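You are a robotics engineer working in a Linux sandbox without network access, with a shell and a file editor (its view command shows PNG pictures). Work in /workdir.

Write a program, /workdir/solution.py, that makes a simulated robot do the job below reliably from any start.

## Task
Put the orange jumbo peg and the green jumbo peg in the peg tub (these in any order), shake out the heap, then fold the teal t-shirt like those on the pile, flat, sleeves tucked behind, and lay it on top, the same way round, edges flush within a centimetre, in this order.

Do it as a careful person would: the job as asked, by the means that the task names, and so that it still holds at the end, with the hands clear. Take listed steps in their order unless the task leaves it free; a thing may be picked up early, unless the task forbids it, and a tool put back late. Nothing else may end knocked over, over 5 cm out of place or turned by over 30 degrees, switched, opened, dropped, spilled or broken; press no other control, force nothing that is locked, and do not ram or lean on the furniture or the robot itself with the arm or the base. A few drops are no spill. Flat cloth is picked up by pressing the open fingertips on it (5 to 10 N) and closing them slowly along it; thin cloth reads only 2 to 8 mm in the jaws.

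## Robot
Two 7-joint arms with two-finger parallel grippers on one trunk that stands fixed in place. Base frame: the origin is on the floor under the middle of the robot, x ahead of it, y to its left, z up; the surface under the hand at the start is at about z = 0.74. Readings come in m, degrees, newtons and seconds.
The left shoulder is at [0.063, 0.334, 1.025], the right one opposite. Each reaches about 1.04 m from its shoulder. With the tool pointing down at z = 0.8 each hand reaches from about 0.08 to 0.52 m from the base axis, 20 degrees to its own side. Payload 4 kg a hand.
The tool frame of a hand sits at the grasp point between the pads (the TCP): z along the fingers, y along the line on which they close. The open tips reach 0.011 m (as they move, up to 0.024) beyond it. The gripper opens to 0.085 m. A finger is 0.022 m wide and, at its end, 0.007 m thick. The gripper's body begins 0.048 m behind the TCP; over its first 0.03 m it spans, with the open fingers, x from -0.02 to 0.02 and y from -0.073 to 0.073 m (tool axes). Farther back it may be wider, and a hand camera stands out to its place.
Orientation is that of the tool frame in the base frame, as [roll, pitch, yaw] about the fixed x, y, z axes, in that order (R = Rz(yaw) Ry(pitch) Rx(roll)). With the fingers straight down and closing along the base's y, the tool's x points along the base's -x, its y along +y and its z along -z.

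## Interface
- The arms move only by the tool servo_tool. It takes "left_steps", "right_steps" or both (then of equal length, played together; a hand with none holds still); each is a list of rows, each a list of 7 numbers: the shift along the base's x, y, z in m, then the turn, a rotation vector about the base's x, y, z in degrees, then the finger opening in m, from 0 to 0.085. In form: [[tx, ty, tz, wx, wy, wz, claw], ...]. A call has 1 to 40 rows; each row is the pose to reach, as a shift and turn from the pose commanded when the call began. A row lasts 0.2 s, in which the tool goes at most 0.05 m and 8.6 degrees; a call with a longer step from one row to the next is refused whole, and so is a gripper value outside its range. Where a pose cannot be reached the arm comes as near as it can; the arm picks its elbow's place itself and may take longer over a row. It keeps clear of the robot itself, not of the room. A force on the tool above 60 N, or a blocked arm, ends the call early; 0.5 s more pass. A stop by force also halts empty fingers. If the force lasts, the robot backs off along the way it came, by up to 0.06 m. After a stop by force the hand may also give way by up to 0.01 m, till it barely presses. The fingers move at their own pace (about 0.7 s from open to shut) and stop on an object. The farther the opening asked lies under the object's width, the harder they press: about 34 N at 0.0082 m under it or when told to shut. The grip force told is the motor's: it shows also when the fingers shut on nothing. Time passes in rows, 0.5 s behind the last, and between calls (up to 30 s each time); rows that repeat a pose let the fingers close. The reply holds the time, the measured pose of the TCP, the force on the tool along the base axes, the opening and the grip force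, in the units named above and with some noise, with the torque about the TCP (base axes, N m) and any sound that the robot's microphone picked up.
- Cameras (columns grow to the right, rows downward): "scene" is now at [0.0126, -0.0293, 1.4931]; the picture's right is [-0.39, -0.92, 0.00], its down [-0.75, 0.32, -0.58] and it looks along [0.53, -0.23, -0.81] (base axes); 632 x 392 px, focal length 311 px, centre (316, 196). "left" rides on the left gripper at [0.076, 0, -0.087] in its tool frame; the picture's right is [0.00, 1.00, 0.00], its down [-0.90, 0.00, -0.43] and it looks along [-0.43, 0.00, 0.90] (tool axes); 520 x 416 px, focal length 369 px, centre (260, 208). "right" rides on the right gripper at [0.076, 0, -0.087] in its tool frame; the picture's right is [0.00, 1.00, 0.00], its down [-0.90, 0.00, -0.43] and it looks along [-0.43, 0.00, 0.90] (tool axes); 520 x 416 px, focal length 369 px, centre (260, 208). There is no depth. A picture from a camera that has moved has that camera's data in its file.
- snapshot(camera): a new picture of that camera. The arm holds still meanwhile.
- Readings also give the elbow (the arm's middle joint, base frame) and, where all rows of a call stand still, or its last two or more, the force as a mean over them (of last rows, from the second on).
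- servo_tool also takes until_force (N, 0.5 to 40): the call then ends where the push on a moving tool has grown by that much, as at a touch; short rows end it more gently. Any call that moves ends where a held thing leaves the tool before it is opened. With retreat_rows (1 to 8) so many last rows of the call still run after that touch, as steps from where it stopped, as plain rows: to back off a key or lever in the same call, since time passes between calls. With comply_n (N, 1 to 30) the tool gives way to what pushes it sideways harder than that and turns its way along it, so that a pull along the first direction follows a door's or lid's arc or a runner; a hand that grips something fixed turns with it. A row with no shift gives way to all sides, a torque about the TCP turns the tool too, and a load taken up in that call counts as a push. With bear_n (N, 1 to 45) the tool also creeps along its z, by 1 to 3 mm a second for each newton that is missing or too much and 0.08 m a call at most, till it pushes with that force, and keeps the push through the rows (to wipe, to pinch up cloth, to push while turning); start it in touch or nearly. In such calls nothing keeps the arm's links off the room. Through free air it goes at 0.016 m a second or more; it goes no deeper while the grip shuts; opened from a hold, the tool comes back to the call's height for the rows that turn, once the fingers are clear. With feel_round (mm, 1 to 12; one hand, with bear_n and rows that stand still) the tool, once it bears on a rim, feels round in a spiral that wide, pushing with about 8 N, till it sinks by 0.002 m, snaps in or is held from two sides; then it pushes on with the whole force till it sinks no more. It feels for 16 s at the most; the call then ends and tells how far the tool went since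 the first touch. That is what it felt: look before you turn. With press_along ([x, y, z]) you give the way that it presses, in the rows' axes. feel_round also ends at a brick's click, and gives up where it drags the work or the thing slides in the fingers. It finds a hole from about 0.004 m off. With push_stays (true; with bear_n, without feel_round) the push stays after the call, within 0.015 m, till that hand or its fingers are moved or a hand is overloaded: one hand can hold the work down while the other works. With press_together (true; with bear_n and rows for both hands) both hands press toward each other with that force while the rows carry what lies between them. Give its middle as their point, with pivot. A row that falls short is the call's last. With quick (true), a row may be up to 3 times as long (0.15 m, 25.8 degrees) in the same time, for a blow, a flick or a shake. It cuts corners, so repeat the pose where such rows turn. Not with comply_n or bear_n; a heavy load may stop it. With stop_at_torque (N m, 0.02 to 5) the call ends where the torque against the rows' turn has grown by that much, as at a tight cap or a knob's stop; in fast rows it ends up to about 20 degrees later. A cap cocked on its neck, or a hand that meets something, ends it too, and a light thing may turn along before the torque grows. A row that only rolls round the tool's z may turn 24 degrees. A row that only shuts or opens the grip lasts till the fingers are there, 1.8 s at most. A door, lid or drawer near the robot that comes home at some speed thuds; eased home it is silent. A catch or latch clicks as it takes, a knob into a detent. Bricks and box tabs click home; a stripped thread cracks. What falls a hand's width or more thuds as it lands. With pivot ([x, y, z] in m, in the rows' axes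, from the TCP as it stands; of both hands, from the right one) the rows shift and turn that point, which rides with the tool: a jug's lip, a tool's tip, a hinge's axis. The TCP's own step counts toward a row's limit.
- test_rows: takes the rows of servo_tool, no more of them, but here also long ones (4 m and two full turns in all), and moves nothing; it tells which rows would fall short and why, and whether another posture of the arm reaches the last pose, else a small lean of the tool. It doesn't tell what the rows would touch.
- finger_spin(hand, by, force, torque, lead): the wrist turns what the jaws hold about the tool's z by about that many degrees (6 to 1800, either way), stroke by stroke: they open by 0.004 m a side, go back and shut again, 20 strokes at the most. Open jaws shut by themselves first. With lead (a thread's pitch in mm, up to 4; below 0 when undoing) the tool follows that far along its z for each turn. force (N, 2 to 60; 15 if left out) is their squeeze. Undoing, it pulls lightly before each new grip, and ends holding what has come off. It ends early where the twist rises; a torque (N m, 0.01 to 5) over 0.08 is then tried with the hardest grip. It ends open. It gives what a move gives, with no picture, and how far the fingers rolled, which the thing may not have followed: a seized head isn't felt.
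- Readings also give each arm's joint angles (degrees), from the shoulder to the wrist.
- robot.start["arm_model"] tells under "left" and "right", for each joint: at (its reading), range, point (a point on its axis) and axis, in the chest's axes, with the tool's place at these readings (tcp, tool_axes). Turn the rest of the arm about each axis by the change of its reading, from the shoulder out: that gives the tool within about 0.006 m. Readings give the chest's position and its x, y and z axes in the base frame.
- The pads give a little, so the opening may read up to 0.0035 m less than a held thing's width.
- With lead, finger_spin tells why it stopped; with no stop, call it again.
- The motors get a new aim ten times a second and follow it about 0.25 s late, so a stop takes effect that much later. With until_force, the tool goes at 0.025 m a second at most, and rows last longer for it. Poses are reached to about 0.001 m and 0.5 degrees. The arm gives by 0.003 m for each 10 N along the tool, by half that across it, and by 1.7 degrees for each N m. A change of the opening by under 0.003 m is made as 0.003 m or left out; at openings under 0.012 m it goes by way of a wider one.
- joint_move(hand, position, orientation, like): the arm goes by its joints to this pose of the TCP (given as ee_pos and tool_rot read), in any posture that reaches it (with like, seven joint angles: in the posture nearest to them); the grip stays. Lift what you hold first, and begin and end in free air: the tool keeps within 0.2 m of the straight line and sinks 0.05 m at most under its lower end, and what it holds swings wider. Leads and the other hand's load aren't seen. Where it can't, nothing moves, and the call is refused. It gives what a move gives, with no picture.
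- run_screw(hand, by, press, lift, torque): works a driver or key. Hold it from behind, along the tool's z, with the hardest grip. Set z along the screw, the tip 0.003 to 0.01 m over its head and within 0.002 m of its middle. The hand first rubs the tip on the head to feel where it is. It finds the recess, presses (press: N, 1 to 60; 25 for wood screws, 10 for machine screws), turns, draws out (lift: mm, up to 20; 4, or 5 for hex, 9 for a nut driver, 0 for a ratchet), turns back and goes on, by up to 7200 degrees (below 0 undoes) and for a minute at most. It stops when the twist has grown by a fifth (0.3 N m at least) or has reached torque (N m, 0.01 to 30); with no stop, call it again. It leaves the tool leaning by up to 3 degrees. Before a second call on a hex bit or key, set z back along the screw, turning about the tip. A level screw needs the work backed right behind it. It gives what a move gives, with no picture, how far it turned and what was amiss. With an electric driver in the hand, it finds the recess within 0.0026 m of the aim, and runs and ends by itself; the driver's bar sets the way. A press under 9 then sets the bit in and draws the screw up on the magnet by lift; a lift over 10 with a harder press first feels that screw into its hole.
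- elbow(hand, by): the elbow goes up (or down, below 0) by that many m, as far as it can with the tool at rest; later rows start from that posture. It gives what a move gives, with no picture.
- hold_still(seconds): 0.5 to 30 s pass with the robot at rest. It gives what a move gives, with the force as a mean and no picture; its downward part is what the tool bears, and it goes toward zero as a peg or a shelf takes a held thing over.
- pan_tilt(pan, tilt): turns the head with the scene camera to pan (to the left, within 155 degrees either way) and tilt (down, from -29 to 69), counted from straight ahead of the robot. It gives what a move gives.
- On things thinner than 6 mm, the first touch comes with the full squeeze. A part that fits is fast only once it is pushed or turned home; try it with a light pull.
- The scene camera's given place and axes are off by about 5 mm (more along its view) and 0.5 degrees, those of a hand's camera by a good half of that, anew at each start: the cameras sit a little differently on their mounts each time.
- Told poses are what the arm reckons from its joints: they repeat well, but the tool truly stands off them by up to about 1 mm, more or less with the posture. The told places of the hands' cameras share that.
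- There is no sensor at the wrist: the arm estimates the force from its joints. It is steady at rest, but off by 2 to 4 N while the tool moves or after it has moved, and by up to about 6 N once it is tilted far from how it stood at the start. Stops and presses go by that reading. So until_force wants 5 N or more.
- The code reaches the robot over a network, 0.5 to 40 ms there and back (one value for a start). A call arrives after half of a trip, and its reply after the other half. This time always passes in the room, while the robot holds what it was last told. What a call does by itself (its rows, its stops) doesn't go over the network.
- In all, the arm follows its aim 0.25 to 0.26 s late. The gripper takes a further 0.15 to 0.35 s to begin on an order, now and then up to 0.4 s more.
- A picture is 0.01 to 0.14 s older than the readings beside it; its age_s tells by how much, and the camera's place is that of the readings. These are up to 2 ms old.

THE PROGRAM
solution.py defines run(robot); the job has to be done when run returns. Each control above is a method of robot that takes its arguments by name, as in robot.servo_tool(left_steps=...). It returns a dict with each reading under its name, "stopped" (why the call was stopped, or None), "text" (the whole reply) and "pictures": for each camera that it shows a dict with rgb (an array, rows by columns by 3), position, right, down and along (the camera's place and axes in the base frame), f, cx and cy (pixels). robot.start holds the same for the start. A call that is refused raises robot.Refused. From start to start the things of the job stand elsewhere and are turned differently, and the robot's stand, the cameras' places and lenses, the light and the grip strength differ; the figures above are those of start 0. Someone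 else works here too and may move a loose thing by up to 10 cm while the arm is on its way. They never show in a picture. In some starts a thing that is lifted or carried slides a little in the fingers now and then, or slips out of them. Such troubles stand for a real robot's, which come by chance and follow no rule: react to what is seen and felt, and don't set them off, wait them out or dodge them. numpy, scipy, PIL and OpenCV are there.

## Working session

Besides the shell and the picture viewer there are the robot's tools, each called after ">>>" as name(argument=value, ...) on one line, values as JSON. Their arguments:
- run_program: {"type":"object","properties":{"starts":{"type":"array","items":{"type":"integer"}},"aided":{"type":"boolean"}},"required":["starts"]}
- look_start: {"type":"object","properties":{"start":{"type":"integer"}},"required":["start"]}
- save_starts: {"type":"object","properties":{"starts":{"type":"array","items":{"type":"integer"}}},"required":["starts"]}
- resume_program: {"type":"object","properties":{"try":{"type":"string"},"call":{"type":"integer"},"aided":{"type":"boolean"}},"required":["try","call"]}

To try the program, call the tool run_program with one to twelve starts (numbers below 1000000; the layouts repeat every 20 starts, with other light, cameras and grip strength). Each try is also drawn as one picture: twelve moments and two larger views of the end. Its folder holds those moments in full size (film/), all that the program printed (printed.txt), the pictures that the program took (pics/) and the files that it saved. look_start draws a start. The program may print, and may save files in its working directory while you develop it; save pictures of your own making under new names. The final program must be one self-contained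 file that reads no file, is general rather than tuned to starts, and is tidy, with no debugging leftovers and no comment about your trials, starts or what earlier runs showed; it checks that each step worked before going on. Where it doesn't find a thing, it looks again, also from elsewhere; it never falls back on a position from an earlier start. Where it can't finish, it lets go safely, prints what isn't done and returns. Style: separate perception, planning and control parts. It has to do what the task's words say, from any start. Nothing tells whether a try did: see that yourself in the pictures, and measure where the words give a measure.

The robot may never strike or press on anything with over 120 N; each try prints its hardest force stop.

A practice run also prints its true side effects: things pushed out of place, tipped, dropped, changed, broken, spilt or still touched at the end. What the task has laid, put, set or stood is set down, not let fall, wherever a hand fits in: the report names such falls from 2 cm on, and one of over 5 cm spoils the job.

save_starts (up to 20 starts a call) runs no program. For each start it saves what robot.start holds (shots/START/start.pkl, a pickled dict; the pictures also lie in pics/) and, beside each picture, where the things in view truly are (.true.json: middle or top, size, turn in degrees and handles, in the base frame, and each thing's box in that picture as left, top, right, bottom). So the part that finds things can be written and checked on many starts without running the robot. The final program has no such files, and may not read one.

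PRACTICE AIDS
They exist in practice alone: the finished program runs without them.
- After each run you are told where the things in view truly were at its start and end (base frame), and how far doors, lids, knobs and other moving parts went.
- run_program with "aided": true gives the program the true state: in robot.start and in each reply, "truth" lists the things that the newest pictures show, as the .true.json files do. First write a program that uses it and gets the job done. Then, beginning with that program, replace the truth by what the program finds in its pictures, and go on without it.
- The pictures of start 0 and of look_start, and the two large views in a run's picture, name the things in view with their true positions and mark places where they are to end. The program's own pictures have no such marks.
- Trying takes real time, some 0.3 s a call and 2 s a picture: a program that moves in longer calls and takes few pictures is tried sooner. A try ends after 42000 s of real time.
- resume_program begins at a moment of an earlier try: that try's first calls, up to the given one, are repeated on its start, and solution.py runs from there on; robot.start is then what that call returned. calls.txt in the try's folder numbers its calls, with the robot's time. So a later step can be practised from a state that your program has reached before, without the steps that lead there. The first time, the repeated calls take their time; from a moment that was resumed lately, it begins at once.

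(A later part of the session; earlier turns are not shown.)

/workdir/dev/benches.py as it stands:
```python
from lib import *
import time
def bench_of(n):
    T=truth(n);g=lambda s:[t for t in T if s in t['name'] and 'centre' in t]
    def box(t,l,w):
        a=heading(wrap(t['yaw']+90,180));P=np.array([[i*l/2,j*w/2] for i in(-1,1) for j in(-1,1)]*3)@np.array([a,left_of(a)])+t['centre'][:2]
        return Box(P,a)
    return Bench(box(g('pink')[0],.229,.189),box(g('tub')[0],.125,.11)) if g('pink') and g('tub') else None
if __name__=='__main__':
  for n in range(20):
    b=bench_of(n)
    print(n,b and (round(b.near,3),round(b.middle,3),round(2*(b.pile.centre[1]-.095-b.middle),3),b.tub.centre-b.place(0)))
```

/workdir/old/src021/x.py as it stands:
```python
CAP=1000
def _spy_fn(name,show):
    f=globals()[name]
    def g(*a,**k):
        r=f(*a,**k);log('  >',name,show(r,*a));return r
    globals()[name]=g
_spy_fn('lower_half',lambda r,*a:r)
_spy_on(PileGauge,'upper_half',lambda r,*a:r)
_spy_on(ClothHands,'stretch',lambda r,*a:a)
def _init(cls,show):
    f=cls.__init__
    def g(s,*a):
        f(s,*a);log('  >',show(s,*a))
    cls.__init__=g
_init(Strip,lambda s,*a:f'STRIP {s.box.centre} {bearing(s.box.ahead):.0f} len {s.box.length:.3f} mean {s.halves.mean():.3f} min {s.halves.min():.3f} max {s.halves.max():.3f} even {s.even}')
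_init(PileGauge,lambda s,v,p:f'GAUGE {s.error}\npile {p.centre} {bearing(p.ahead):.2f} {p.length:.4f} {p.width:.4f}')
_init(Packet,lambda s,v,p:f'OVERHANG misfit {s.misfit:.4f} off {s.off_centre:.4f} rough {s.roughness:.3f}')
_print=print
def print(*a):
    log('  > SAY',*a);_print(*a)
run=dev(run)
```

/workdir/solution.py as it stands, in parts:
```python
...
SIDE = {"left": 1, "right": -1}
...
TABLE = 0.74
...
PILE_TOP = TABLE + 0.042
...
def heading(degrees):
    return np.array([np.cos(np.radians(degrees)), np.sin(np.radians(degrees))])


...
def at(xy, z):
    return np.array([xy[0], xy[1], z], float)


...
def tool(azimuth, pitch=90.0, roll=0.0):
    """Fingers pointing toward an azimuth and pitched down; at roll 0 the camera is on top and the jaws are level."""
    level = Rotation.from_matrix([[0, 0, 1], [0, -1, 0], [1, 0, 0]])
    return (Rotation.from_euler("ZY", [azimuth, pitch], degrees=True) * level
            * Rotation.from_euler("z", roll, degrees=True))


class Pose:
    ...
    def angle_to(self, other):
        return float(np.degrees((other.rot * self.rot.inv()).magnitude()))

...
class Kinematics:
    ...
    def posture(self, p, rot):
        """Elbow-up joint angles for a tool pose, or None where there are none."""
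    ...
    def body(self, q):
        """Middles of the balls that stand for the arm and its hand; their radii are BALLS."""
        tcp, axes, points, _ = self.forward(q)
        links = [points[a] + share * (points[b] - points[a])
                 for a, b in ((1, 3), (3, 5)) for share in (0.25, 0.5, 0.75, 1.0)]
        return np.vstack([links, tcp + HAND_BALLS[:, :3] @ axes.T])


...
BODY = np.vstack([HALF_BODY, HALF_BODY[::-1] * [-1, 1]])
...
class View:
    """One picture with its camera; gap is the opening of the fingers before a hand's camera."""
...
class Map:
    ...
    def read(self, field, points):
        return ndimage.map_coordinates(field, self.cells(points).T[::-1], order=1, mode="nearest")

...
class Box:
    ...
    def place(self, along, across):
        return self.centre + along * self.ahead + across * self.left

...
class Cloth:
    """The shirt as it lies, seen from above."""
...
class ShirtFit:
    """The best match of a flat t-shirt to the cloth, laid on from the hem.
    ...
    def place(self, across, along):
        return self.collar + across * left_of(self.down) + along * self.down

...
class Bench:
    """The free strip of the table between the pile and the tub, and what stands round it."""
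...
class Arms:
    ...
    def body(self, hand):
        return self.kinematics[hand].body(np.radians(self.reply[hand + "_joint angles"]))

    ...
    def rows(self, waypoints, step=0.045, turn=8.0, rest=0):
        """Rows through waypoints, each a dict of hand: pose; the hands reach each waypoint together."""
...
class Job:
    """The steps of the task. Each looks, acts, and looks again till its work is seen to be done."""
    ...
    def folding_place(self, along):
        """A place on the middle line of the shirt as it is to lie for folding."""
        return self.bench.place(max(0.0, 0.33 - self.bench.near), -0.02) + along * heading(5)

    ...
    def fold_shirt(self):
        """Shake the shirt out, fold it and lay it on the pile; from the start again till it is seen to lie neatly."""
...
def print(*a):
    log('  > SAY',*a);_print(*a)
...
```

```bash
cd /workdir; cat src/30_planning.py; cat dev/hooks.py dev/x.py dev/common.py dev/mk.sh
```

```text
# ---------------------------------------------------------------- planning

class Bench:
    """The free strip of the table between the pile and the tub, and what stands round it."""

    def __init__(self, pile, tub):
        self.pile, self.tub = pile, tub

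    @property
    def near(self):
        return self.pile.centre[0] - self.pile.length / 2

    @property
    def middle(self):
        return (self.pile.centre[1] - self.pile.width / 2 + self.tub.centre[1] + self.tub.width / 2) / 2

    @property
    def width(self):
        return 2 * (self.pile.centre[1] - self.pile.width / 2 - self.middle)

    def place(self, ahead, aside=0.0):
        """A place by its way from the pile's near edge and to the left of the strip's middle."""
        return np.array([self.near + ahead, self.middle + aside])

    def obstacles(self, points):
        """How far points lie outside the pile, the tub and the unknown ground behind the pile, each with its top."""
        behind = np.max(self.pile.centre + [0.15, 0.02] - points, -1)
        return ((self.pile.distance(points), PILE_TOP), (self.tub.distance(points), TUB_RIM), (behind, TABLE + 0.12))

    def free(self, points, margin):
        """Which points lie on the bare table with a margin round them."""
        return (points[..., 0] > self.near - 0.03) & np.all([away > margin for away, _ in self.obstacles(points)], 0)

    def room(self, points):
        """How far points in the air are from the table and what stands on it."""
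        heights = points[..., 2]
        return np.min([heights - TABLE] + [np.maximum(away, heights - top)
                                           for away, top in self.obstacles(points[..., :2])], 0)


class Stop:
    """A place for the fingertips, with the bearing that the jaws close along.

    With level set, both fingertips stay equally high. favour is the way that the fingers should best point.
    """

    def __init__(self, tip, jaws, level=False, favour=-UP, gap=0.0):
        self.tip, self.jaws, self.level, self.favour, self.gap = np.array(tip, float), jaws, level, unit(favour), gap

    def poses(self):
        for azimuth in (self.jaws + 90, self.jaws - 90):
            upright = tool(azimuth)
            if self.level:
                leans = [(lean, azimuth) for lean in range(-55, 56, 5)]
            else:
                leans = [(0, 0)] + [(lean, azimuth + k) for lean in (15, 30, 45, 60, 75) for k in range(0, 360, 45)]
            for lean, toward in leans:
                rot = Rotation.from_rotvec(np.radians(lean) * at(-left_of(heading(toward)), 0.0)) * upright
                yield Pose(self.tip - tip_reach(self.gap) * rot.apply(UP), rot, self.gap)


class Swing(Stop):
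    """A stop at which the hand keeps its stance to the cloth's edge, and may only swing about that edge.

    The stance is the fingers' lean across the jaws, and the jaws' twist from square to the edge.
    """

    def __init__(self, tip, edge, stance, best, swings):
        lean, jaws = stance[0], edge - 90 + stance[1]
        self.leaning = Rotation.from_rotvec(np.radians(lean) * at(heading(jaws), 0.0))
        self.swings = [Rotation.from_rotvec(-np.radians(swing) * at(heading(edge), 0.0)) for swing in (best, *swings)]
        super().__init__(tip, jaws, favour=(self.swings[0] * self.leaning).apply(-UP))

    def poses(self):
        for azimuth in (self.jaws + 90, self.jaws - 90):
            for swing in self.swings:
                rot = swing * self.leaning * tool(azimuth)
                yield Pose(self.tip - tip_reach(0.0) * rot.apply(UP), rot, 0.0)


class Here(Stop):
    """The stop at which a hand already is."""

    def __init__(self, pose):
        super().__init__(pose.tip, pose.jaws, favour=pose.ahead)
        self.pose = pose

    def poses(self):
        yield self.pose


class Planner:
    """Chooses how the hands lean, so that the arms keep at ease and clear of each other and of the bench."""

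    def __init__(self, kinematics):
        self.kinematics, self.bench = kinematics, None

    def options(self, hand, stop, other_body=None):
        """The poses that reach a stop, with their postures, bodies and costs."""
        arm, found = self.kinematics[hand], []
        for pose in stop.poses():
            q = arm.posture(pose.p, pose.rot)
            if q is None:
                continue
            body = arm.body(q)
            room = self.bench.room(body) if self.bench else body[:, 2] - TABLE
            cost = (0.02 * np.degrees(np.arccos(np.clip(pose.ahead @ stop.favour, -1, 1)))
                    + 0.002 * abs(np.degrees(q[6])) + 0.2 * max(0.0, 15 - arm.ease(q))
                    + 200 * max(0.0, 0.008 - np.delete(room - BALLS, FINGER_BALL).min()))
            if other_body is not None:
                cost += self.crowding(body[None], other_body[None])[0, 0]
            found.append((pose, q, body, cost))
        return found

    @staticmethod
    def crowding(left, right):
        """The cost of each pair of bodies for being too near each other."""
        apart = distance.cdist(left.reshape(-1, 3), right.reshape(-1, 3)).reshape(len(left), len(BALLS), len(right), -1)
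        room = (apart - BALLS[:, None, None] - BALLS).min((1, 3))
        return 60 * np.maximum(0.0, 0.04 - room) + 300 * np.maximum(0.0, 0.01 - room)

    def easiest_jaws(self, hand, point, wanted, care, other_body=None):
        """The bearing of the jaws for a pinch at a point: the wanted one, unless another is easier by care a degree."""
        def cost(twist):
            options = self.options(hand, Stop(at(point, TABLE + 0.005), wanted + twist, True), other_body)
            return min([o[3] for o in options], default=np.inf) + care * abs(twist)
        return wanted + min((0, -15, 15, -30, 30, -45, 45, -65, 65, 90), key=cost)

    def track(self, stops, other_body=None):
        """The cheapest poses through stops, each a dict of hand: stop, as a like list with their mean cost."""
        hands = list(stops[0])
        total, trail, before = None, [], None
        for stop in stops:
            options = [self.options(hand, stop[hand], other_body) for hand in hands]
            if not all(options):
                return None, np.inf
            costs = [np.array([o[3] for o in each]) for each in options]
            here = costs[0]
            if len(hands) == 2:
                here = costs[0][:, None] + costs[1] + self.crowding(*(np.array([o[2] for o in each]) for each in options))
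            picks = []
            if before:
                for axis, (old, new) in enumerate(zip(before, options)):
                    joints = [np.degrees([o[1][4:] for o in each]) for each in (old, new)]
                    turns = [np.array([o[0].rot.as_quat() for o in each]) for each in (old, new)]
                    angle = np.degrees(2 * np.arccos(np.clip(np.abs(turns[0] @ turns[1].T), 0, 1)))
                    jump = np.abs(joints[0][:, None] - joints[1]).max(2)
                    ways = np.moveaxis(total, axis, -1)[..., None] + (angle / 40) ** 2 + 100 * (jump > 110)
                    picks.append(np.moveaxis(ways.argmin(-2), -1, axis))
                    total = np.moveaxis(ways.min(-2), -1, axis)
                here = here + total
            total, before = here, options
            trail.append((options, picks))
        index = list(np.unravel_index(total.argmin(), total.shape))
        track = []
        for options, picks in reversed(trail):
            track.append({hand: each[k][0] for hand, each, k in zip(hands, options, index)})
            for axis in reversed(range(len(picks))):
                index[axis] = picks[axis][tuple(index)]
        return track[::-1], float(total.min()) / len(stops)

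    def best_track(self, choices, other_body=None, good=1.5):
        """The track of the first list of stops that is good, or else of the cheapest."""
        best = (None, 8.0)
        for stops in choices:
            best = min(best, self.track(stops, other_body), key=lambda plan: plan[1])
            if best[1] < good:
                break
        if best[0] is None:
            raise Trouble("the arms can't get there")
        return best[0]

    def lookout(self, hand, centre, height, other_body=None):
        """A pose that puts a hand's camera as straight above a place as the arm can."""
        arm = self.kinematics[hand]
        for tilt in range(0, 50, 7):
            for azimuth in (0.0, arm.azimuth(centre) / 2, arm.azimuth(centre)):
                rot = tool(azimuth, CAMERA_PITCH - tilt)
                camera = at(centre - height * np.tan(np.radians(tilt)) * heading(azimuth), TABLE + height)
                pose = Pose(camera - rot.apply(CAMERA_PLACE), rot, OPEN)
                q = arm.posture(pose.p, pose.rot)
                if q is not None and arm.ease(q) > 6 and (
                        other_body is None or self.crowding(arm.body(q)[None], other_body[None])[0, 0] == 0):
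                    return pose
        raise Trouble("no place to look from")


def tub_stops(tub, spot):
    """Over a spot in the tub, given along its length, and down to its floor; a peg comes to lie across the tub."""
    return [Stop(at(tub.place(spot, 0.0), z), bearing(tub.ahead), True) for z in (TUB_RIM + 0.025, TABLE + 0.01)]


def heap_grip(cloth, bench):
    """A pinch point a little inside the heap's farthest tip that is on the bare table or else on the pile."""
    points = cloth.map.points(cloth.depth > 0.015)
    for allowed, floor in ((bench.free(points, 0.05), TABLE), (bench.pile.distance(points) < -0.025, PILE_TOP),
                           (bench.free(points, 0.015), TABLE)):
        if allowed.any():
            return points[allowed][np.linalg.norm(points[allowed] - points.mean(0), axis=1).argmax()], floor
    raise Trouble("no part of the shirt lies where it can be pinched")


def free_grip(cloth, bench, wanted):
    """The pinch point on the cloth that is nearest to a wanted one and leaves room for the fingers."""
    points = cloth.map.points(cloth.depth > 0.009)
    points = points[bench.free(points, 0.04)]
    apart = np.linalg.norm(points - wanted, axis=1)
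    if not np.any(apart < 0.1):
        raise Trouble("there is no room to pinch the shirt there")
    return points[apart.argmin()] if apart.min() > 0.003 else wanted


def hem_sides(fit, front_up):
    """For each hand the side of the hem that it takes, and whether the shirt will then hang back on to the robot."""
    left = -1 if front_up else 1
    if abs(wrap(bearing(left * left_of(fit.down)) - 90)) < 115:
        return {"left": left, "right": -left}, True
    return {"left": -left, "right": left}, False


def trail_stops(bench, hand, grip, jaws):
    """One hand lifts the shirt clear of the table, then draws it toward its own side so that the far tip trails."""
    way, centre = SIDE[hand] * heading(70), bench.place(0.21)
    path = [(-0.13, 0.58), (-0.15, 0.52), (-0.08, 0.42), (0.05, 0.30), (0.19, 0.21), (0.33, 0.15)]
    stops = [Stop(at((grip + centre - 0.13 * way) / 2, TABLE + 0.28), jaws)]
    return stops + [Stop(at(centre + along * way, TABLE + height), jaws) for along, height in path]


class Pair:
    """Where two hands hold the shirt: the middle between them, the bearing from right to left, and the spacing."""

    def __init__(self, tips, jaws):
        self.centre, line = (tips["left"] + tips["right"])[:2] / 2, (tips["left"] - tips["right"])[:2]
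        self.bearing, self.span = bearing(line), float(np.linalg.norm(line))
        self.height = (tips["left"][2] + tips["right"][2]) / 2 - TABLE
        self.twist = {hand: jaws[hand] - self.bearing for hand in HANDS}

    def stops(self, centre, z, facing=90.0, span=None, **how):
        half = (self.span if span is None else span) / 2 * heading(facing)
        return {hand: Stop(at(centre + SIDE[hand] * half, z), facing + self.twist[hand], **how) for hand in HANDS}

    def carry(self, centre, facing, low, high, least=1):
        """Stops that take the pair to another place and bearing, rising from one height to another."""
        turn = wrap(facing - self.bearing)
        count = max(least, int(np.ceil(abs(turn) / 30)))
        return [self.stops(self.centre + share * (centre - self.centre), TABLE + low + share * (high - low),
                           self.bearing + share * turn) for share in np.arange(1, count + 1) / count]


def lay_stops(pair, end, way, facing, drop):
    """The hanging shirt touches down and is drawn out flat along a bearing till the hands are at the end; they leave."""
    travel, lean = drop + 0.06, at(0.4 * heading(way), -1.0)
    path = [(0.88, 0.91), (0.5, 0.52), (0.11, 0.11), (0.0, 0.0)]
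    stops = pair.carry(end - travel * heading(way), facing, pair.height, pair.height - 0.03)
    stops += [pair.stops(end - back * travel * heading(way), TABLE + 0.016 + up * drop, facing, favour=lean)
              for back, up in path]
    return stops + [pair.stops(end + ahead * heading(way), TABLE + up, facing, favour=lean)
                    for ahead, up in ((0.025, 0.035), (0.0, 0.16))]


def side_fold_stops(fit, grip, jaws, crease, landing):
    """A pinch at the shirt's side goes over to its mirror place behind a crease, and wipes the edge flat as it leaves."""
    across, along = fit.local(grip)
    radius, inward = abs(across - crease), -np.sign(crease) * left_of(fit.down)
    path = [(-radius * np.cos(a), max(landing, 0.012 + 0.75 * radius * np.sin(a)), -10 * a)
            for a in np.radians([45, 90, 135, 165, 180])]
    path += [(radius + 0.03, landing + 0.008, -30), (radius + 0.035, 0.11, -15)]
    return [Stop(at(grip, TABLE + 0.005), jaws, True)] + [
        Stop(at(fit.place(crease, along) + by * inward, TABLE + up), jaws,
             favour=at(np.tan(np.radians(swing)) * inward, -1.0)) for by, up, swing in path]


class Laying:
    """The way of both hands that lifts the strip by its shoulders and folds it in half as they lay it on the pile.

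    Paths over the pile are (along it from its middle, height above its top, best swing of the fingers, and the
    other swings allowed where those are few). At the end of the lower half the right hand's camera has to see the hem.
    """

    STANCES = [{"left": (-left, 0), "right": (right, twist)} for left, right, twist in
               ((20, 25, 0), (30, 30, 0), (45, 36, 0), (25, 45, -20), (25, 50, -35))]
    LIFT = [(0.025, 0.08), (0.125, 0.28), (0.165, 0.47)]
    PATHS = {"hang": [(0.063, 0.445, 0)],
             "lower half": [(0.058, 0.381, 0), (-0.017, 0.347, 0), (-0.118, 0.295, 0), (-0.127, 0.238, 10, (0, 20))],
             "upper half": [(-0.076, 0.204, -10), (-0.016, 0.152, -20), (0.034, 0.084, -30), (0.052, 0.028, -30)],
             "wipe": [(0.109, 0.025, -30), (0.114, 0.13, -10)]}
    HEM_PLACE = 0.075

    def __init__(self, planner, grips, pile):
        self.pile, self.wider = pile, 0.0
        self.pair = Pair({hand: at(grips[hand], TABLE) for hand in HANDS}, dict.fromkeys(HANDS, 0.0))
        track = iter(planner.best_track(map(self.stops, self.STANCES)))
        self.pinch, self.lift = next(track), [next(track) for _ in self.LIFT]
        self.parts = {name: [next(track) for _ in path] for name, path in self.PATHS.items()}

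    def stops(self, stances):
        def both(centre, z, facing, best=0, swings=range(-40, 41, 10)):
            half = self.pair.span / 2 * heading(facing)
            return {hand: Swing(at(centre + SIDE[hand] * half, z), facing, stances[hand], best, swings) for hand in HANDS}

        centre, facing = self.pair.centre, self.pair.bearing
        return ([both(centre, TABLE + 0.005, facing, swings=())]
                + [both(centre + by * heading(facing - 90), TABLE + up, facing) for by, up in self.LIFT]
                + [both(self.pile.place(along, 0.0), PILE_TOP + up, bearing(self.pile.left), *swings)
                   for path in self.PATHS.values() for along, up, *swings in path])

    def part(self, name, shift, up=0.0):
        """A part of the way, shifted along and across the pile, with the hands as wide as the stretched cloth."""
        return [{hand: pose.but(shift=at(shift[0] * self.pile.ahead
                                         + (shift[1] + SIDE[hand] * self.wider / 2) * self.pile.left, up))
                 for hand, pose in poses.items()} for poses in self.parts[name]]

# ================= DEV ONLY =================
import time as _time, traceback as _tb
np.set_printoptions(precision=3,suppress=True,linewidth=200)
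def log(*a):
    with open('log.txt','a') as f: f.write(' '.join(str(x) for x in a)+'\n')
CAP=720;NOW=[0]
class Spy:
    def __init__(s,r): s.r=r;s.start=r.start;s.Refused=r.Refused;s.n=0;s.t=_time.time();s.truth=r.start.get('truth')
    def shirt(s):
        for t in s.truth or []:
            if 'teal' in t['name']: return t
    def __getattr__(s,name):
        f=getattr(s.r,name)
        def g(**k):
            try: rep=f(**k)
            except s.Refused as e:
                log('REFUSED',name,str(e)[:300]);raise
            s.n+=1
            NOW[0]=rep.get('time',NOW[0])
            if rep.get('truth'): s.truth=rep['truth']
            if name=='snapshot':
                t=s.shirt()
                log(f'#{s.n} snap',k['camera'],*(['own',np.array(t['own_corners']).ravel(),'neck',t['neck'],'open',t['lies_open'],'top',t['top_z'],'corners',np.array(t['corners']).ravel()] if t and rep.get('truth') else []))
            elif 'time' in rep:
                hs=[h for h in HANDS if h+'_steps' in k or k.get('hand')==h]
                o={a:b for a,b in k.items() if not a.endswith('_steps') and a not in('position','orientation','like','hand')}
                n=len(k.get('left_steps') or k.get('right_steps') or [])
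                log(f'#{s.n}',name[:5],n,o or '',f"t={rep['time']} real={_time.time()-s.t:.0f}",('STOP '+rep['stopped'][:110]) if rep['stopped'] else '',*[l[:160] for l in rep['text'].split('\n') if 'reach' in l or 'sound' in l or 'heard' in l])
                for h in hs: log('     ',h[0],np.array(rep[h+'_ee_pos']),'F',rep[h+'_contact_force'],'gap',rep[h+'_finger_gap'],rep[h+'_grasp_force'],'q',np.array(rep[h+'_joint angles']).round().astype(int))
            return rep
        return g
def _spy_on(cls,name,show):
    f=getattr(cls,name)
    def g(*a,**k):
        t=_time.time();r=f(*a,**k);log('  >',name,show(r,*a[1:]),f'({_time.time()-t:.1f}s)' if _time.time()-t>1 and cls is Planner else '');return r
    setattr(cls,name,g)
_spy_on(Planner,'track',lambda r,*a:(round(r[1],2),r[0] and {h[0]:[int(round(np.degrees(np.arccos(min(1,-t[h].ahead[2]))))) for t in r[0]] for h in r[0][0]}))
_spy_on(Job,'trailing_tip',lambda r,*a:r)
_shake=ClothHands.shake
def _shake2(s,*a,**k):
    _shake(s,*a,**k)
ClothHands.shake=_shake2
_spy_on(Job,'lay_by_tips',lambda r,*a:'done')
_spy_on(Job,'lay_by_hem',lambda r,*a:'done')
_spy_on(Job,'lay_by_shoulders',lambda r,*a:'done')
_spy_on(Job,'shake_out',lambda r,*a:'done')
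_fi=ShirtFit.__init__
def _fi2(s,c):
    _fi(s,c);log(f'  > FIT area {c.area:.3f} front {c.front_up} cover {s.cover:.2f} spill {s.spill:.3f} hem {s.hem:.2f} top {s.top:.2f} up {s.turn_up:.3f} down {bearing(s.down):.0f} collar',s.collar)
    if NOW[0]>CAP and not(s.flat and abs(bearing(s.down))<20 and not c.front_up): raise TimeoutError('cap')
ShirtFit.__init__=_fi2
_hf=hangs_front_on
def hangs_front_on(*a):
    r=_hf(*a);log('  > front_on',r);return r
def dev(fn):
    def run(robot):
        try: fn(Spy(robot))
        except Exception: log(_tb.format_exc());print('EXC',_tb.format_exc().strip().split('\n')[-1][-100:])
    return run
CAP=620
def _spy_fn(name,show):
    f=globals()[name]
    def g(*a,**k):
        r=f(*a,**k);log('  >',name,show(r,*a));return r
    globals()[name]=g
_spy_fn('lower_half',lambda r,*a:r)
_spy_on(PileGauge,'upper_half',lambda r,*a:r)
_spy_on(ClothHands,'stretch',lambda r,*a:a)
def _init(cls,show):
    f=cls.__init__
    def g(s,*a):
        f(s,*a);log('  >',show(s,*a))
    cls.__init__=g
_init(Strip,lambda s,*a:f'STRIP {s.box.centre} {bearing(s.box.ahead):.0f} len {s.box.length:.3f} mean {s.halves.mean():.3f} min {s.halves.min():.3f} max {s.halves.max():.3f} even {s.even}')
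_init(PileGauge,lambda s,v,p:f'GAUGE {s.error}\npile {p.centre} {bearing(p.ahead):.2f} {p.length:.4f} {p.width:.4f}')
_init(Packet,lambda s,v,p:f'OVERHANG misfit {s.misfit:.4f} off {s.off_centre:.4f} rough {s.roughness:.3f}')
_lo=Job.lay_lower_half
def _lo2(s,laying):
    s.hands.carry(laying.part('hang',(0,0)),rest=2);s.arms.view('scene');log('  > PIC H scene');return _lo(s,laying)
Job.lay_lower_half=_lo2
_print=print
def print(*a):
    log('  > SAY',*a);_print(*a)
run=dev(run)

#!/bin/bash
# mk.sh : build solution.py = src + dev hooks + helpers + experiment
cd /workdir; cat src/*.py dev/hooks.py dev/common.py dev/x.py > solution.py; python3 -m py_compile solution.py
```

```bash
cd /workdir; cat dev/mock.py dev/dry.py dev/e.py dev/lib.py
```

```text
"""mock.py [start] : dry-run solution.py on a kinematic robot (no cloth)"""
import sys,pickle,runpy,os,numpy as np,copy
os.chdir('/tmp');
if os.path.exists('log.txt'):os.remove('log.txt')
G=runpy.run_path('/workdir/solution.py');R=G['Rotation']
def segd(a,b,c,d):
    t=np.linspace(0,1,12)[:,None];return np.linalg.norm((a+t*(b-a))[:,None]-(c+t*(d-c))[None],axis=2).min()
class Mock:
    class Refused(Exception):pass
    def __init__(s,n):
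        s.start=pickle.load(open(f'/workdir/shots/{n}/start.pkl','rb'));s.s=copy.deepcopy(s.start)
        s.K={h:G['Kinematics'](s.start,h) for h in G['HANDS']};s.P={h:(np.array(s.s[h+'_ee_pos']),G['tool'](0,90)) for h in s.K};s.s['text']=''
        for h in s.K:s.s[h+'_tool_rot']=s.P[h][1].as_euler('xyz',degrees=True).tolist()
    def put(s,h,p,r,g=None):
        s.P[h]=(p,r);s.s[h+'_ee_pos']=p.tolist();s.s[h+'_tool_rot']=r.as_euler('xyz',degrees=True).tolist()
        if g is not None:s.s[h+'_finger_gap']=max(g,0.003)
        q=s.K[h].posture(p,r)
        if q is not None:s.s[h+'_joint angles']=np.degrees(q).tolist()
        return -1 if q is None else s.K[h].ease(q)
    def clear(s):
        C={}
        for h in s.K:
            C[h]=s.K[h].body(np.radians(s.s[h+'_joint angles']))
        return (G['distance'].cdist(C['left'],C['right'])-G['BALLS'][:,None]-G['BALLS']).min()
    def servo_tool(s,**k):
        hs=[h for h in s.K if h+'_steps' in k];P0=dict(s.P);n=len(k[hs[0]+'_steps']);e=99;c=9;m=3 if k.get('quick') else 1
        assert n<=40
        for i in range(n):
            for h in hs:
                row=k[h+'_steps'][i];p=P0[h][0]+row[:3];r=R.from_rotvec(row[3:6],degrees=True)*P0[h][1]
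                assert np.linalg.norm(p-s.P[h][0])<=0.05*m and np.degrees((r*s.P[h][1].inv()).magnitude())<=8.6*m and 0<=row[6]<=0.085,(h,i,row)
                e=min(e,s.put(h,p,r,row[6]))
            c=min(c,s.clear())
        s.s['time']=round(s.s['time']+0.2*n+.5,1)
        if e<6 or c<0.03:print('t',s.s['time'],'rows',n,'ease',round(e),'clear',round(c,3),{h:np.round(s.P[h][0],3) for h in hs})
        return dict(s.s)
    def joint_move(s,hand,position,orientation,like=None):
        e=s.put(hand,np.array(position),R.from_euler('xyz',orientation,degrees=True));c=s.clear()
        if e<6 or c<0.03:print('jm',hand,position,'ease',round(e),'clear',round(c,3))
        return dict(s.s)
    def pan_tilt(s,**k):return dict(s.s)
    def hold_still(s,**k):return dict(s.s)
    def snapshot(s,camera):return {'pictures':{camera:s.start['pictures'][camera]}}
m=Mock(int(sys.argv[1]) if len(sys.argv)>1 else 19);G['run'](m);print('mock done',m.s['time'])
"""dry run of solution.py's late steps on saved pictures"""
import pickle,glob,os,sys
from ex import tagged,marks,loadpic
from benches import bench_of
G={};os.chdir('/tmp');exec(compile(open('/workdir/solution.py').read(),'solution','exec'),G);globals().update({k:v for k,v in G.items() if k not in('print','__builtins__')})
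G['log']=lambda *a:sys.stdout.write(' '.join(map(str,a))+'\n')
start=pickle.load(open('/workdir/shots/19/start.pkl','rb'))
class R:
    Refused=KeyError
    def __init__(s): s.start=start
for n in (213,205):
    job=Job(R());A=job.arms;T=tagged('020',n)
    def play(rows,**o):
        for h,r in rows.items():
            for a,b in zip([A.pose[h]]+r,r): assert np.linalg.norm(a.p-b.p)<.05 and a.angle_to(b)<8.6
            A.pose[h]=r[-1]
        print('   play',len(r),{h[0]:A.pose[h].tip for h in rows},o)
    A.play=play;A.travel=lambda h,p:A.pose.__setitem__(h,p);A.holds=lambda h,t:t<0.005;A.turn_head=lambda *a:0
    A.body=lambda h:A.kinematics[h].body(A.kinematics[h].posture(np.array([0.36,0.46*SIDE[h],1.1]),tool(15*SIDE[h],75)))
    fs=sorted(glob.glob(f'/workdir/runs/020_start{n}/pics/*.png'),key=lambda f:int(os.path.basename(f).split('_')[0]))
    Q={'left':[fs[fs.index(T['H0','scene'])-1],marks('020',n,'OVERHANG')[0]],'scene':[T['H1','scene']]+[T['U2','scene']]*3,'right':[T['L1','right']]*3}
    A.view=lambda c:View(loadpic(Q[c].pop(0)),None if c=='scene' else 0. if c=='right' else OPEN)
    b=bench_of(n);job.bench=job.planner.bench=Bench(b.pile,b.tub)
    s=View(loadpic(marks('020',n,'STRIP')[0]),OPEN);s=Strip(Cloth(s,s.position[:2]+[.07,0]),[1,0])
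    job.spread=lambda:(0,0);job.fold_sides=lambda *a:s
    try: job.fold_shirt()
    except IndexError as e: print('second attempt')
from benches import *
from ex import *
import pickle
start=pickle.load(open('/workdir/shots/19/start.pkl','rb'))
K={h:Kinematics(start,h) for h in HANDS};P=Planner(K)
_t=Planner.track;costs=[]
def tr(s,*a):
    r=_t(s,*a);costs.append(round(r[1],1));return r
Planner.track=tr
for n in range(20):
    b=bench_of(n)
    if b is None: print(n,None);continue
    P.bench=b
    for dx,dy,ang in((0,0,0),(-.02,.04,8),(.02,-.04,-8)):
        c=b.place(max(0,.33-b.near)+dx,-.02+dy)+.022*heading(ang);costs.clear()
        try:
            t=time.time();L=Laying(P,{h:c+SIDE[h]*.068*heading(90+ang) for h in HANDS},b.pile);r=L.parts['lower half'][-1]['right']
            print(n if dx==0 else '',costs,'sw',round(np.degrees(np.arctan2(r.ahead[:2]@b.pile.ahead,-r.ahead[2]))),'camx',round(r.rot.apply([1,0,0])[0],1),end=' | ')
        except Trouble: print(n,'FAIL',costs,end=' | ')
    print(round(time.time()-t,1))
from util import *
import runpy
_s=''.join(open(f).read() for f in sorted(glob.glob('/workdir/src/*.py')))
exec(compile(_s,'src','exec'),globals())
def V(f): return View(loadpic(f),None if 'scene' in f else OPEN)
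def pics(pat): return sorted(glob.glob('/workdir/runs/'+pat+'.png'))
def truth(n): return json.load(open(f'/workdir/shots/{n%20}/pics/000_scene.true.json'))['things']
def disp(m): return np.ascontiguousarray((np.clip(m.rgb,0,1)*255).astype('u1').transpose(1,0,2)[::-1,::-1])
def px(m,P):
    c=m.cells(np.atleast_2d(P));n=m.rgb.shape[0];return np.round(np.c_[n-1-c[:,1],n-1-c[:,0]]).astype(np.int32)
def drawfit(c,f,label=''):
    im=disp(c.map);e=(c.mask^ndimage.binary_erosion(c.mask)).T[::-1,::-1];im[e]=(255,255,255)
    if f:
        cv2.polylines(im,[px(c.map,[f.place(*p) for p in BODY])],True,(255,0,0))
        cv2.putText(im,f'c{f.cover:.2f} s{f.spill:.2f} h{f.hem:.2f} t{f.top:.2f}',(4,40),0,.6,(255,255,0),2)
    cv2.putText(im,label+f' A{c.area:.3f} {"F" if c.front_up else ""} {"" if c.whole else "cut"}',(4,18),0,.6,(255,255,0),2)
    return im
```

```bash
cd /workdir; cat dev/benches.py; cat > dev/dry.py <<'EOF'
"""dry run of solution.py's late steps on synthetic pictures"""
import pickle,glob,os,sys
from benches import bench_of
G={};os.chdir('/tmp');exec(compile(open('/workdir/solution.py').read(),'solution','exec'),G);globals().update({k:v for k,v in G.items() if k not in('print','__builtins__')})
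G['log']=lambda *a:sys.stdout.write(' '.join(map(str,a))+'\n')
start=pickle.load(open('/workdir/shots/19/start.pkl','rb'))
class R:
    Refused=KeyError
    def __init__(s): s.start=start
def synth(centre,h,polys):
    pos=at(centre,TABLE+h);ax=np.array([[0,-1,0],[-1,0,0],[0,0,-1.]]);im=np.full((416,520,3),150,np.uint8)
    for P,z,col in polys:
        L=(np.array([at(p,z) for p in P])-pos)@ax.T
        cv2.fillPoly(im,[np.round(L[:,:2]/L[:,2:]*300+[260,208]).astype(np.int32)],col)
    return View(dict(rgb=im,position=pos,right=ax[0],down=ax[1],along=ax[2],f=300,cx=260,cy=208))
TEAL,PINK,YEL=(20,140,140),(220,120,160),(240,200,30)
for n in (13,5):
    job=Job(R());A=job.arms
    def play(rows,**o):
        for h,r in rows.items():
            for a,b in zip([A.pose[h]]+r,r): assert np.linalg.norm(a.p-b.p)<.05 and a.angle_to(b)<8.6
            A.pose[h]=r[-1]
        print('   play',len(r),{h[0]:A.pose[h].tip for h in rows},o)
    A.play=play;A.travel=lambda h,p:A.pose.__setitem__(h,p);A.holds=lambda h,t:t<0.005;A.turn_head=lambda *a:0
    A.body=lambda h:A.kinematics[h].body(A.kinematics[h].posture(np.array([0.36,0.46*SIDE[h],1.1]),tool(15*SIDE[h],75)))
    b=bench_of(n);job.bench=job.planner.bench=Bench(b.pile,b.tub);p=b.pile
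    rect=lambda a,c,w:[p.place(a,-w),p.place(c,-w),p.place(c,w),p.place(a,w)]
    pink=([p.place(*q) for q in((-.114,-.094),(.11,-.094),(.11,-.04),(.095,0),(.11,.04),(.11,.094),(-.114,.094))],PILE_TOP-.015,PINK)
    sh=lambda P:[job.folding_place(v)+u*heading(95) for u,v in P]
    flat=synth(job.folding_place(.2),.58,[(sh(BODY),TABLE,TEAL),(sh([(.138,.053),(.24,.1),(.2,.2),(-.2,.2),(-.24,.1),(-.138,.053)]),TABLE,TEAL)])
    strip=synth(job.folding_place(.2),.58,[(sh(np.c_[np.clip(BODY[:,0],-.09,.09),BODY[:,1]]),TABLE,TEAL)])
    pile=synth(p.centre,.42,[pink]);low=synth(p.centre,.42,[pink,(rect(-.1,.09,.09),PILE_TOP,TEAL)])
    pack=synth(p.centre,.42,[pink,(rect(-.114,.114,.094),PILE_TOP+.008,TEAL),(rect(-.06,.03,.04),PILE_TOP+.02,YEL)])
    Q=[flat,pile,pile,strip,pile,low,low,low,pack,pack,pack,pack]
    A.view=lambda c:(print('   view',c),Q.pop(0))[1]
    cl=Cloth(flat,job.folding_place(.2));ft=ShirtFit(cl);job.spread=lambda:(cl,ft)
    try: job.fold_shirt()
    except IndexError as e: print('second attempt')
EOF
bash dev/mk.sh; cd dev; python3 dry.py 2>&1 | tail -70
```

```text
from lib import *
import time
def bench_of(n):
    T=truth(n);g=lambda s:[t for t in T if s in t['name'] and 'centre' in t]
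    def box(t,l,w):
        a=heading(wrap(t['yaw']+90,180));P=np.array([[i*l/2,j*w/2] for i in(-1,1) for j in(-1,1)]*3)@np.array([a,left_of(a)])+t['centre'][:2]
        return Box(P,a)
    return Bench(box(g('pink')[0],.229,.189),box(g('tub')[0],.125,.11)) if g('pink') and g('tub') else None
if __name__=='__main__':
  for n in range(20):
    b=bench_of(n)
    print(n,b and (round(b.near,3),round(b.middle,3),round(2*(b.pile.centre[1]-.095-b.middle),3),b.tub.centre-b.place(0)))
   play 2 {'l': array([0.642, 0.395, 0.81 ]), 'r': array([0.648, 0.239, 0.81 ])} {}
   view scene
  > upper_half [ 0.015 -0.002] 
   play 2 {'l': array([0.657, 0.393, 0.81 ]), 'r': array([0.663, 0.238, 0.81 ])} {}
   view scene
  > upper_half [ 0.015 -0.002] 
   play 1 {'l': array([0.663, 0.392, 0.81 ]), 'r': array([0.668, 0.237, 0.81 ])} {}
   play 1 {'l': array([0.663, 0.392, 0.811]), 'r': array([0.668, 0.236, 0.811])} {}
   play 7 {'l': array([0.724, 0.394, 0.913]), 'r': array([0.73 , 0.238, 0.913])} {}
   view left
  > OVERHANG misfit 0.0039 off 0.0006 rough 0.000
  > FIT area 0.146 front False cover 0.98 spill 0.008 hem 0.99 top 0.96 up 0.000 down 5 collar [ 0.342 -0.112]
  > track (0.7, {'l': [5, 0, 15, 15, 15, 15, 0, 0], 'r': [15, 15, 30, 30, 30, 30, 30, 30]}) 
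  > track (0.73, {'r': [5, 15, 15, 15, 30, 30, 30, 15], 'l': [5, 15, 15, 15, 15, 15, 15, 15]}) 
   play 4 {'l': array([0.427, 0.073, 0.757]), 'r': array([0.724, 0.069, 0.759])} {}
   play 14 {'l': array([0.427, 0.073, 0.754]), 'r': array([0.724, 0.069, 0.756])} {'bear_n': 7.0, 'press_along': [0, 0, -1]}
   play 10 {'l': array([ 0.438, -0.054,  0.766]), 'r': array([0.73 , 0.003, 0.755])} {}
   play 1 {'l': array([ 0.438, -0.054,  0.767]), 'r': array([0.73 , 0.003, 0.756])} {}
   play 5 {'l': array([ 0.442, -0.089,  0.851]), 'r': array([ 0.733, -0.032,  0.851])} {}
   view right
  > track (0.84, {'l': [15, 30, 30, 30, 30, 30, 30, 15], 'r': [25, 15, 15, 15, 15, 15, 15, 15]}) 
  > track (0.76, {'r': [0, 0, 0, 15, 15, 15, 15, 15], 'l': [35, 30, 30, 30, 30, 30, 30, 30]}) 
   play 4 {'r': array([ 0.463, -0.315,  0.756]), 'l': array([ 0.752, -0.219,  0.762])} {}
   play 14 {'r': array([ 0.463, -0.315,  0.753]), 'l': array([ 0.754, -0.219,  0.76 ])} {'bear_n': 7.0, 'press_along': [0, 0, -1]}
   play 14 {'r': array([ 0.442, -0.086,  0.766]), 'l': array([ 0.744, -0.128,  0.755])} {}
   play 1 {'r': array([ 0.442, -0.086,  0.767]), 'l': array([ 0.744, -0.128,  0.756])} {}
   play 5 {'r': array([ 0.439, -0.051,  0.851]), 'l': array([ 0.741, -0.093,  0.851])} {}
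   view left
   view scene
  > GAUGE [ 0.    -0.001]
pile [0.457 0.208] 0.00 0.2340 0.1920
   view right
  > STRIP [ 0.56  -0.091] 5 len 0.428 mean 0.091 min 0.090 max 0.092 even True
  > track (0.62, {'l': [20, 20, 20, 22, 22, 20, 20, 22, 22, 22, 28, 36, 28, 20, 22], 'r': [25, 25, 25, 27, 32, 27, 25, 25, 25, 27, 32, 38, 38, 32, 27]}) 
   play 4 {'l': array([ 0.379, -0.034,  0.754]), 'r': array([ 0.388, -0.177,  0.755])} {}
   play 12 {'l': array([ 0.379, -0.035,  0.75 ]), 'r': array([ 0.387, -0.175,  0.751])} {'bear_n': 7.0, 'press_along': [0, 0, -1]}
   play 13 {'l': array([ 0.544, -0.024,  1.21 ]), 'r': array([ 0.552, -0.167,  1.21 ])} {}
   play 2 {'l': array([ 0.544, -0.018,  1.21 ]), 'r': array([ 0.553, -0.173,  1.21 ])} {'until_force': 5}
  > stretch (0.15532495768047289,) 
   play 10 {'l': array([0.52 , 0.286, 1.227]), 'r': array([0.52 , 0.13 , 1.227])} {}
   view scene
  > PIC H scene
   play 11 {'l': array([0.52 , 0.286, 1.227]), 'r': array([0.52 , 0.13 , 1.227])} {}
   play 15 {'l': array([0.33 , 0.286, 1.02 ]), 'r': array([0.33, 0.13, 1.02])} {}
   view right
  > lower_half [0.088 0.002]
   play 13 {'l': array([0.515, 0.286, 1.183]), 'r': array([0.515, 0.13 , 1.183])} {}
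   play 12 {'l': array([0.511, 0.284, 1.227]), 'r': array([0.511, 0.128, 1.227])} {}
   play 15 {'l': array([0.321, 0.284, 1.02 ]), 'r': array([0.321, 0.128, 1.02 ])} {}
   view right
  > lower_half [0.088 0.002]
   play 13 {'l': array([0.506, 0.284, 1.183]), 'r': array([0.506, 0.128, 1.183])} {}
   play 12 {'l': array([0.502, 0.282, 1.227]), 'r': array([0.502, 0.126, 1.227])} {}
   play 15 {'l': array([0.312, 0.282, 1.02 ]), 'r': array([0.312, 0.126, 1.02 ])} {}
   view right
  > lower_half [0.088 0.002]
   play 15 {'l': array([0.509, 0.286, 0.81 ]), 'r': array([0.509, 0.13 , 0.81 ])} {}
   view scene
  > upper_half [ 0.014 -0.002] 
   play 2 {'l': array([0.523, 0.284, 0.81 ]), 'r': array([0.523, 0.128, 0.81 ])} {}
   view scene
  > upper_half [ 0.014 -0.002] 
   play 2 {'l': array([0.537, 0.282, 0.81 ]), 'r': array([0.537, 0.126, 0.81 ])} {}
   view scene
  > upper_half [ 0.014 -0.002] 
   play 1 {'l': array([0.544, 0.28 , 0.81 ]), 'r': array([0.544, 0.124, 0.81 ])} {}
   play 1 {'l': array([0.544, 0.28 , 0.811]), 'r': array([0.544, 0.124, 0.811])} {}
   play 7 {'l': array([0.606, 0.28 , 0.913]), 'r': array([0.606, 0.124, 0.913])} {}
   view left
  > OVERHANG misfit 0.0030 off 0.0010 rough 0.000
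```

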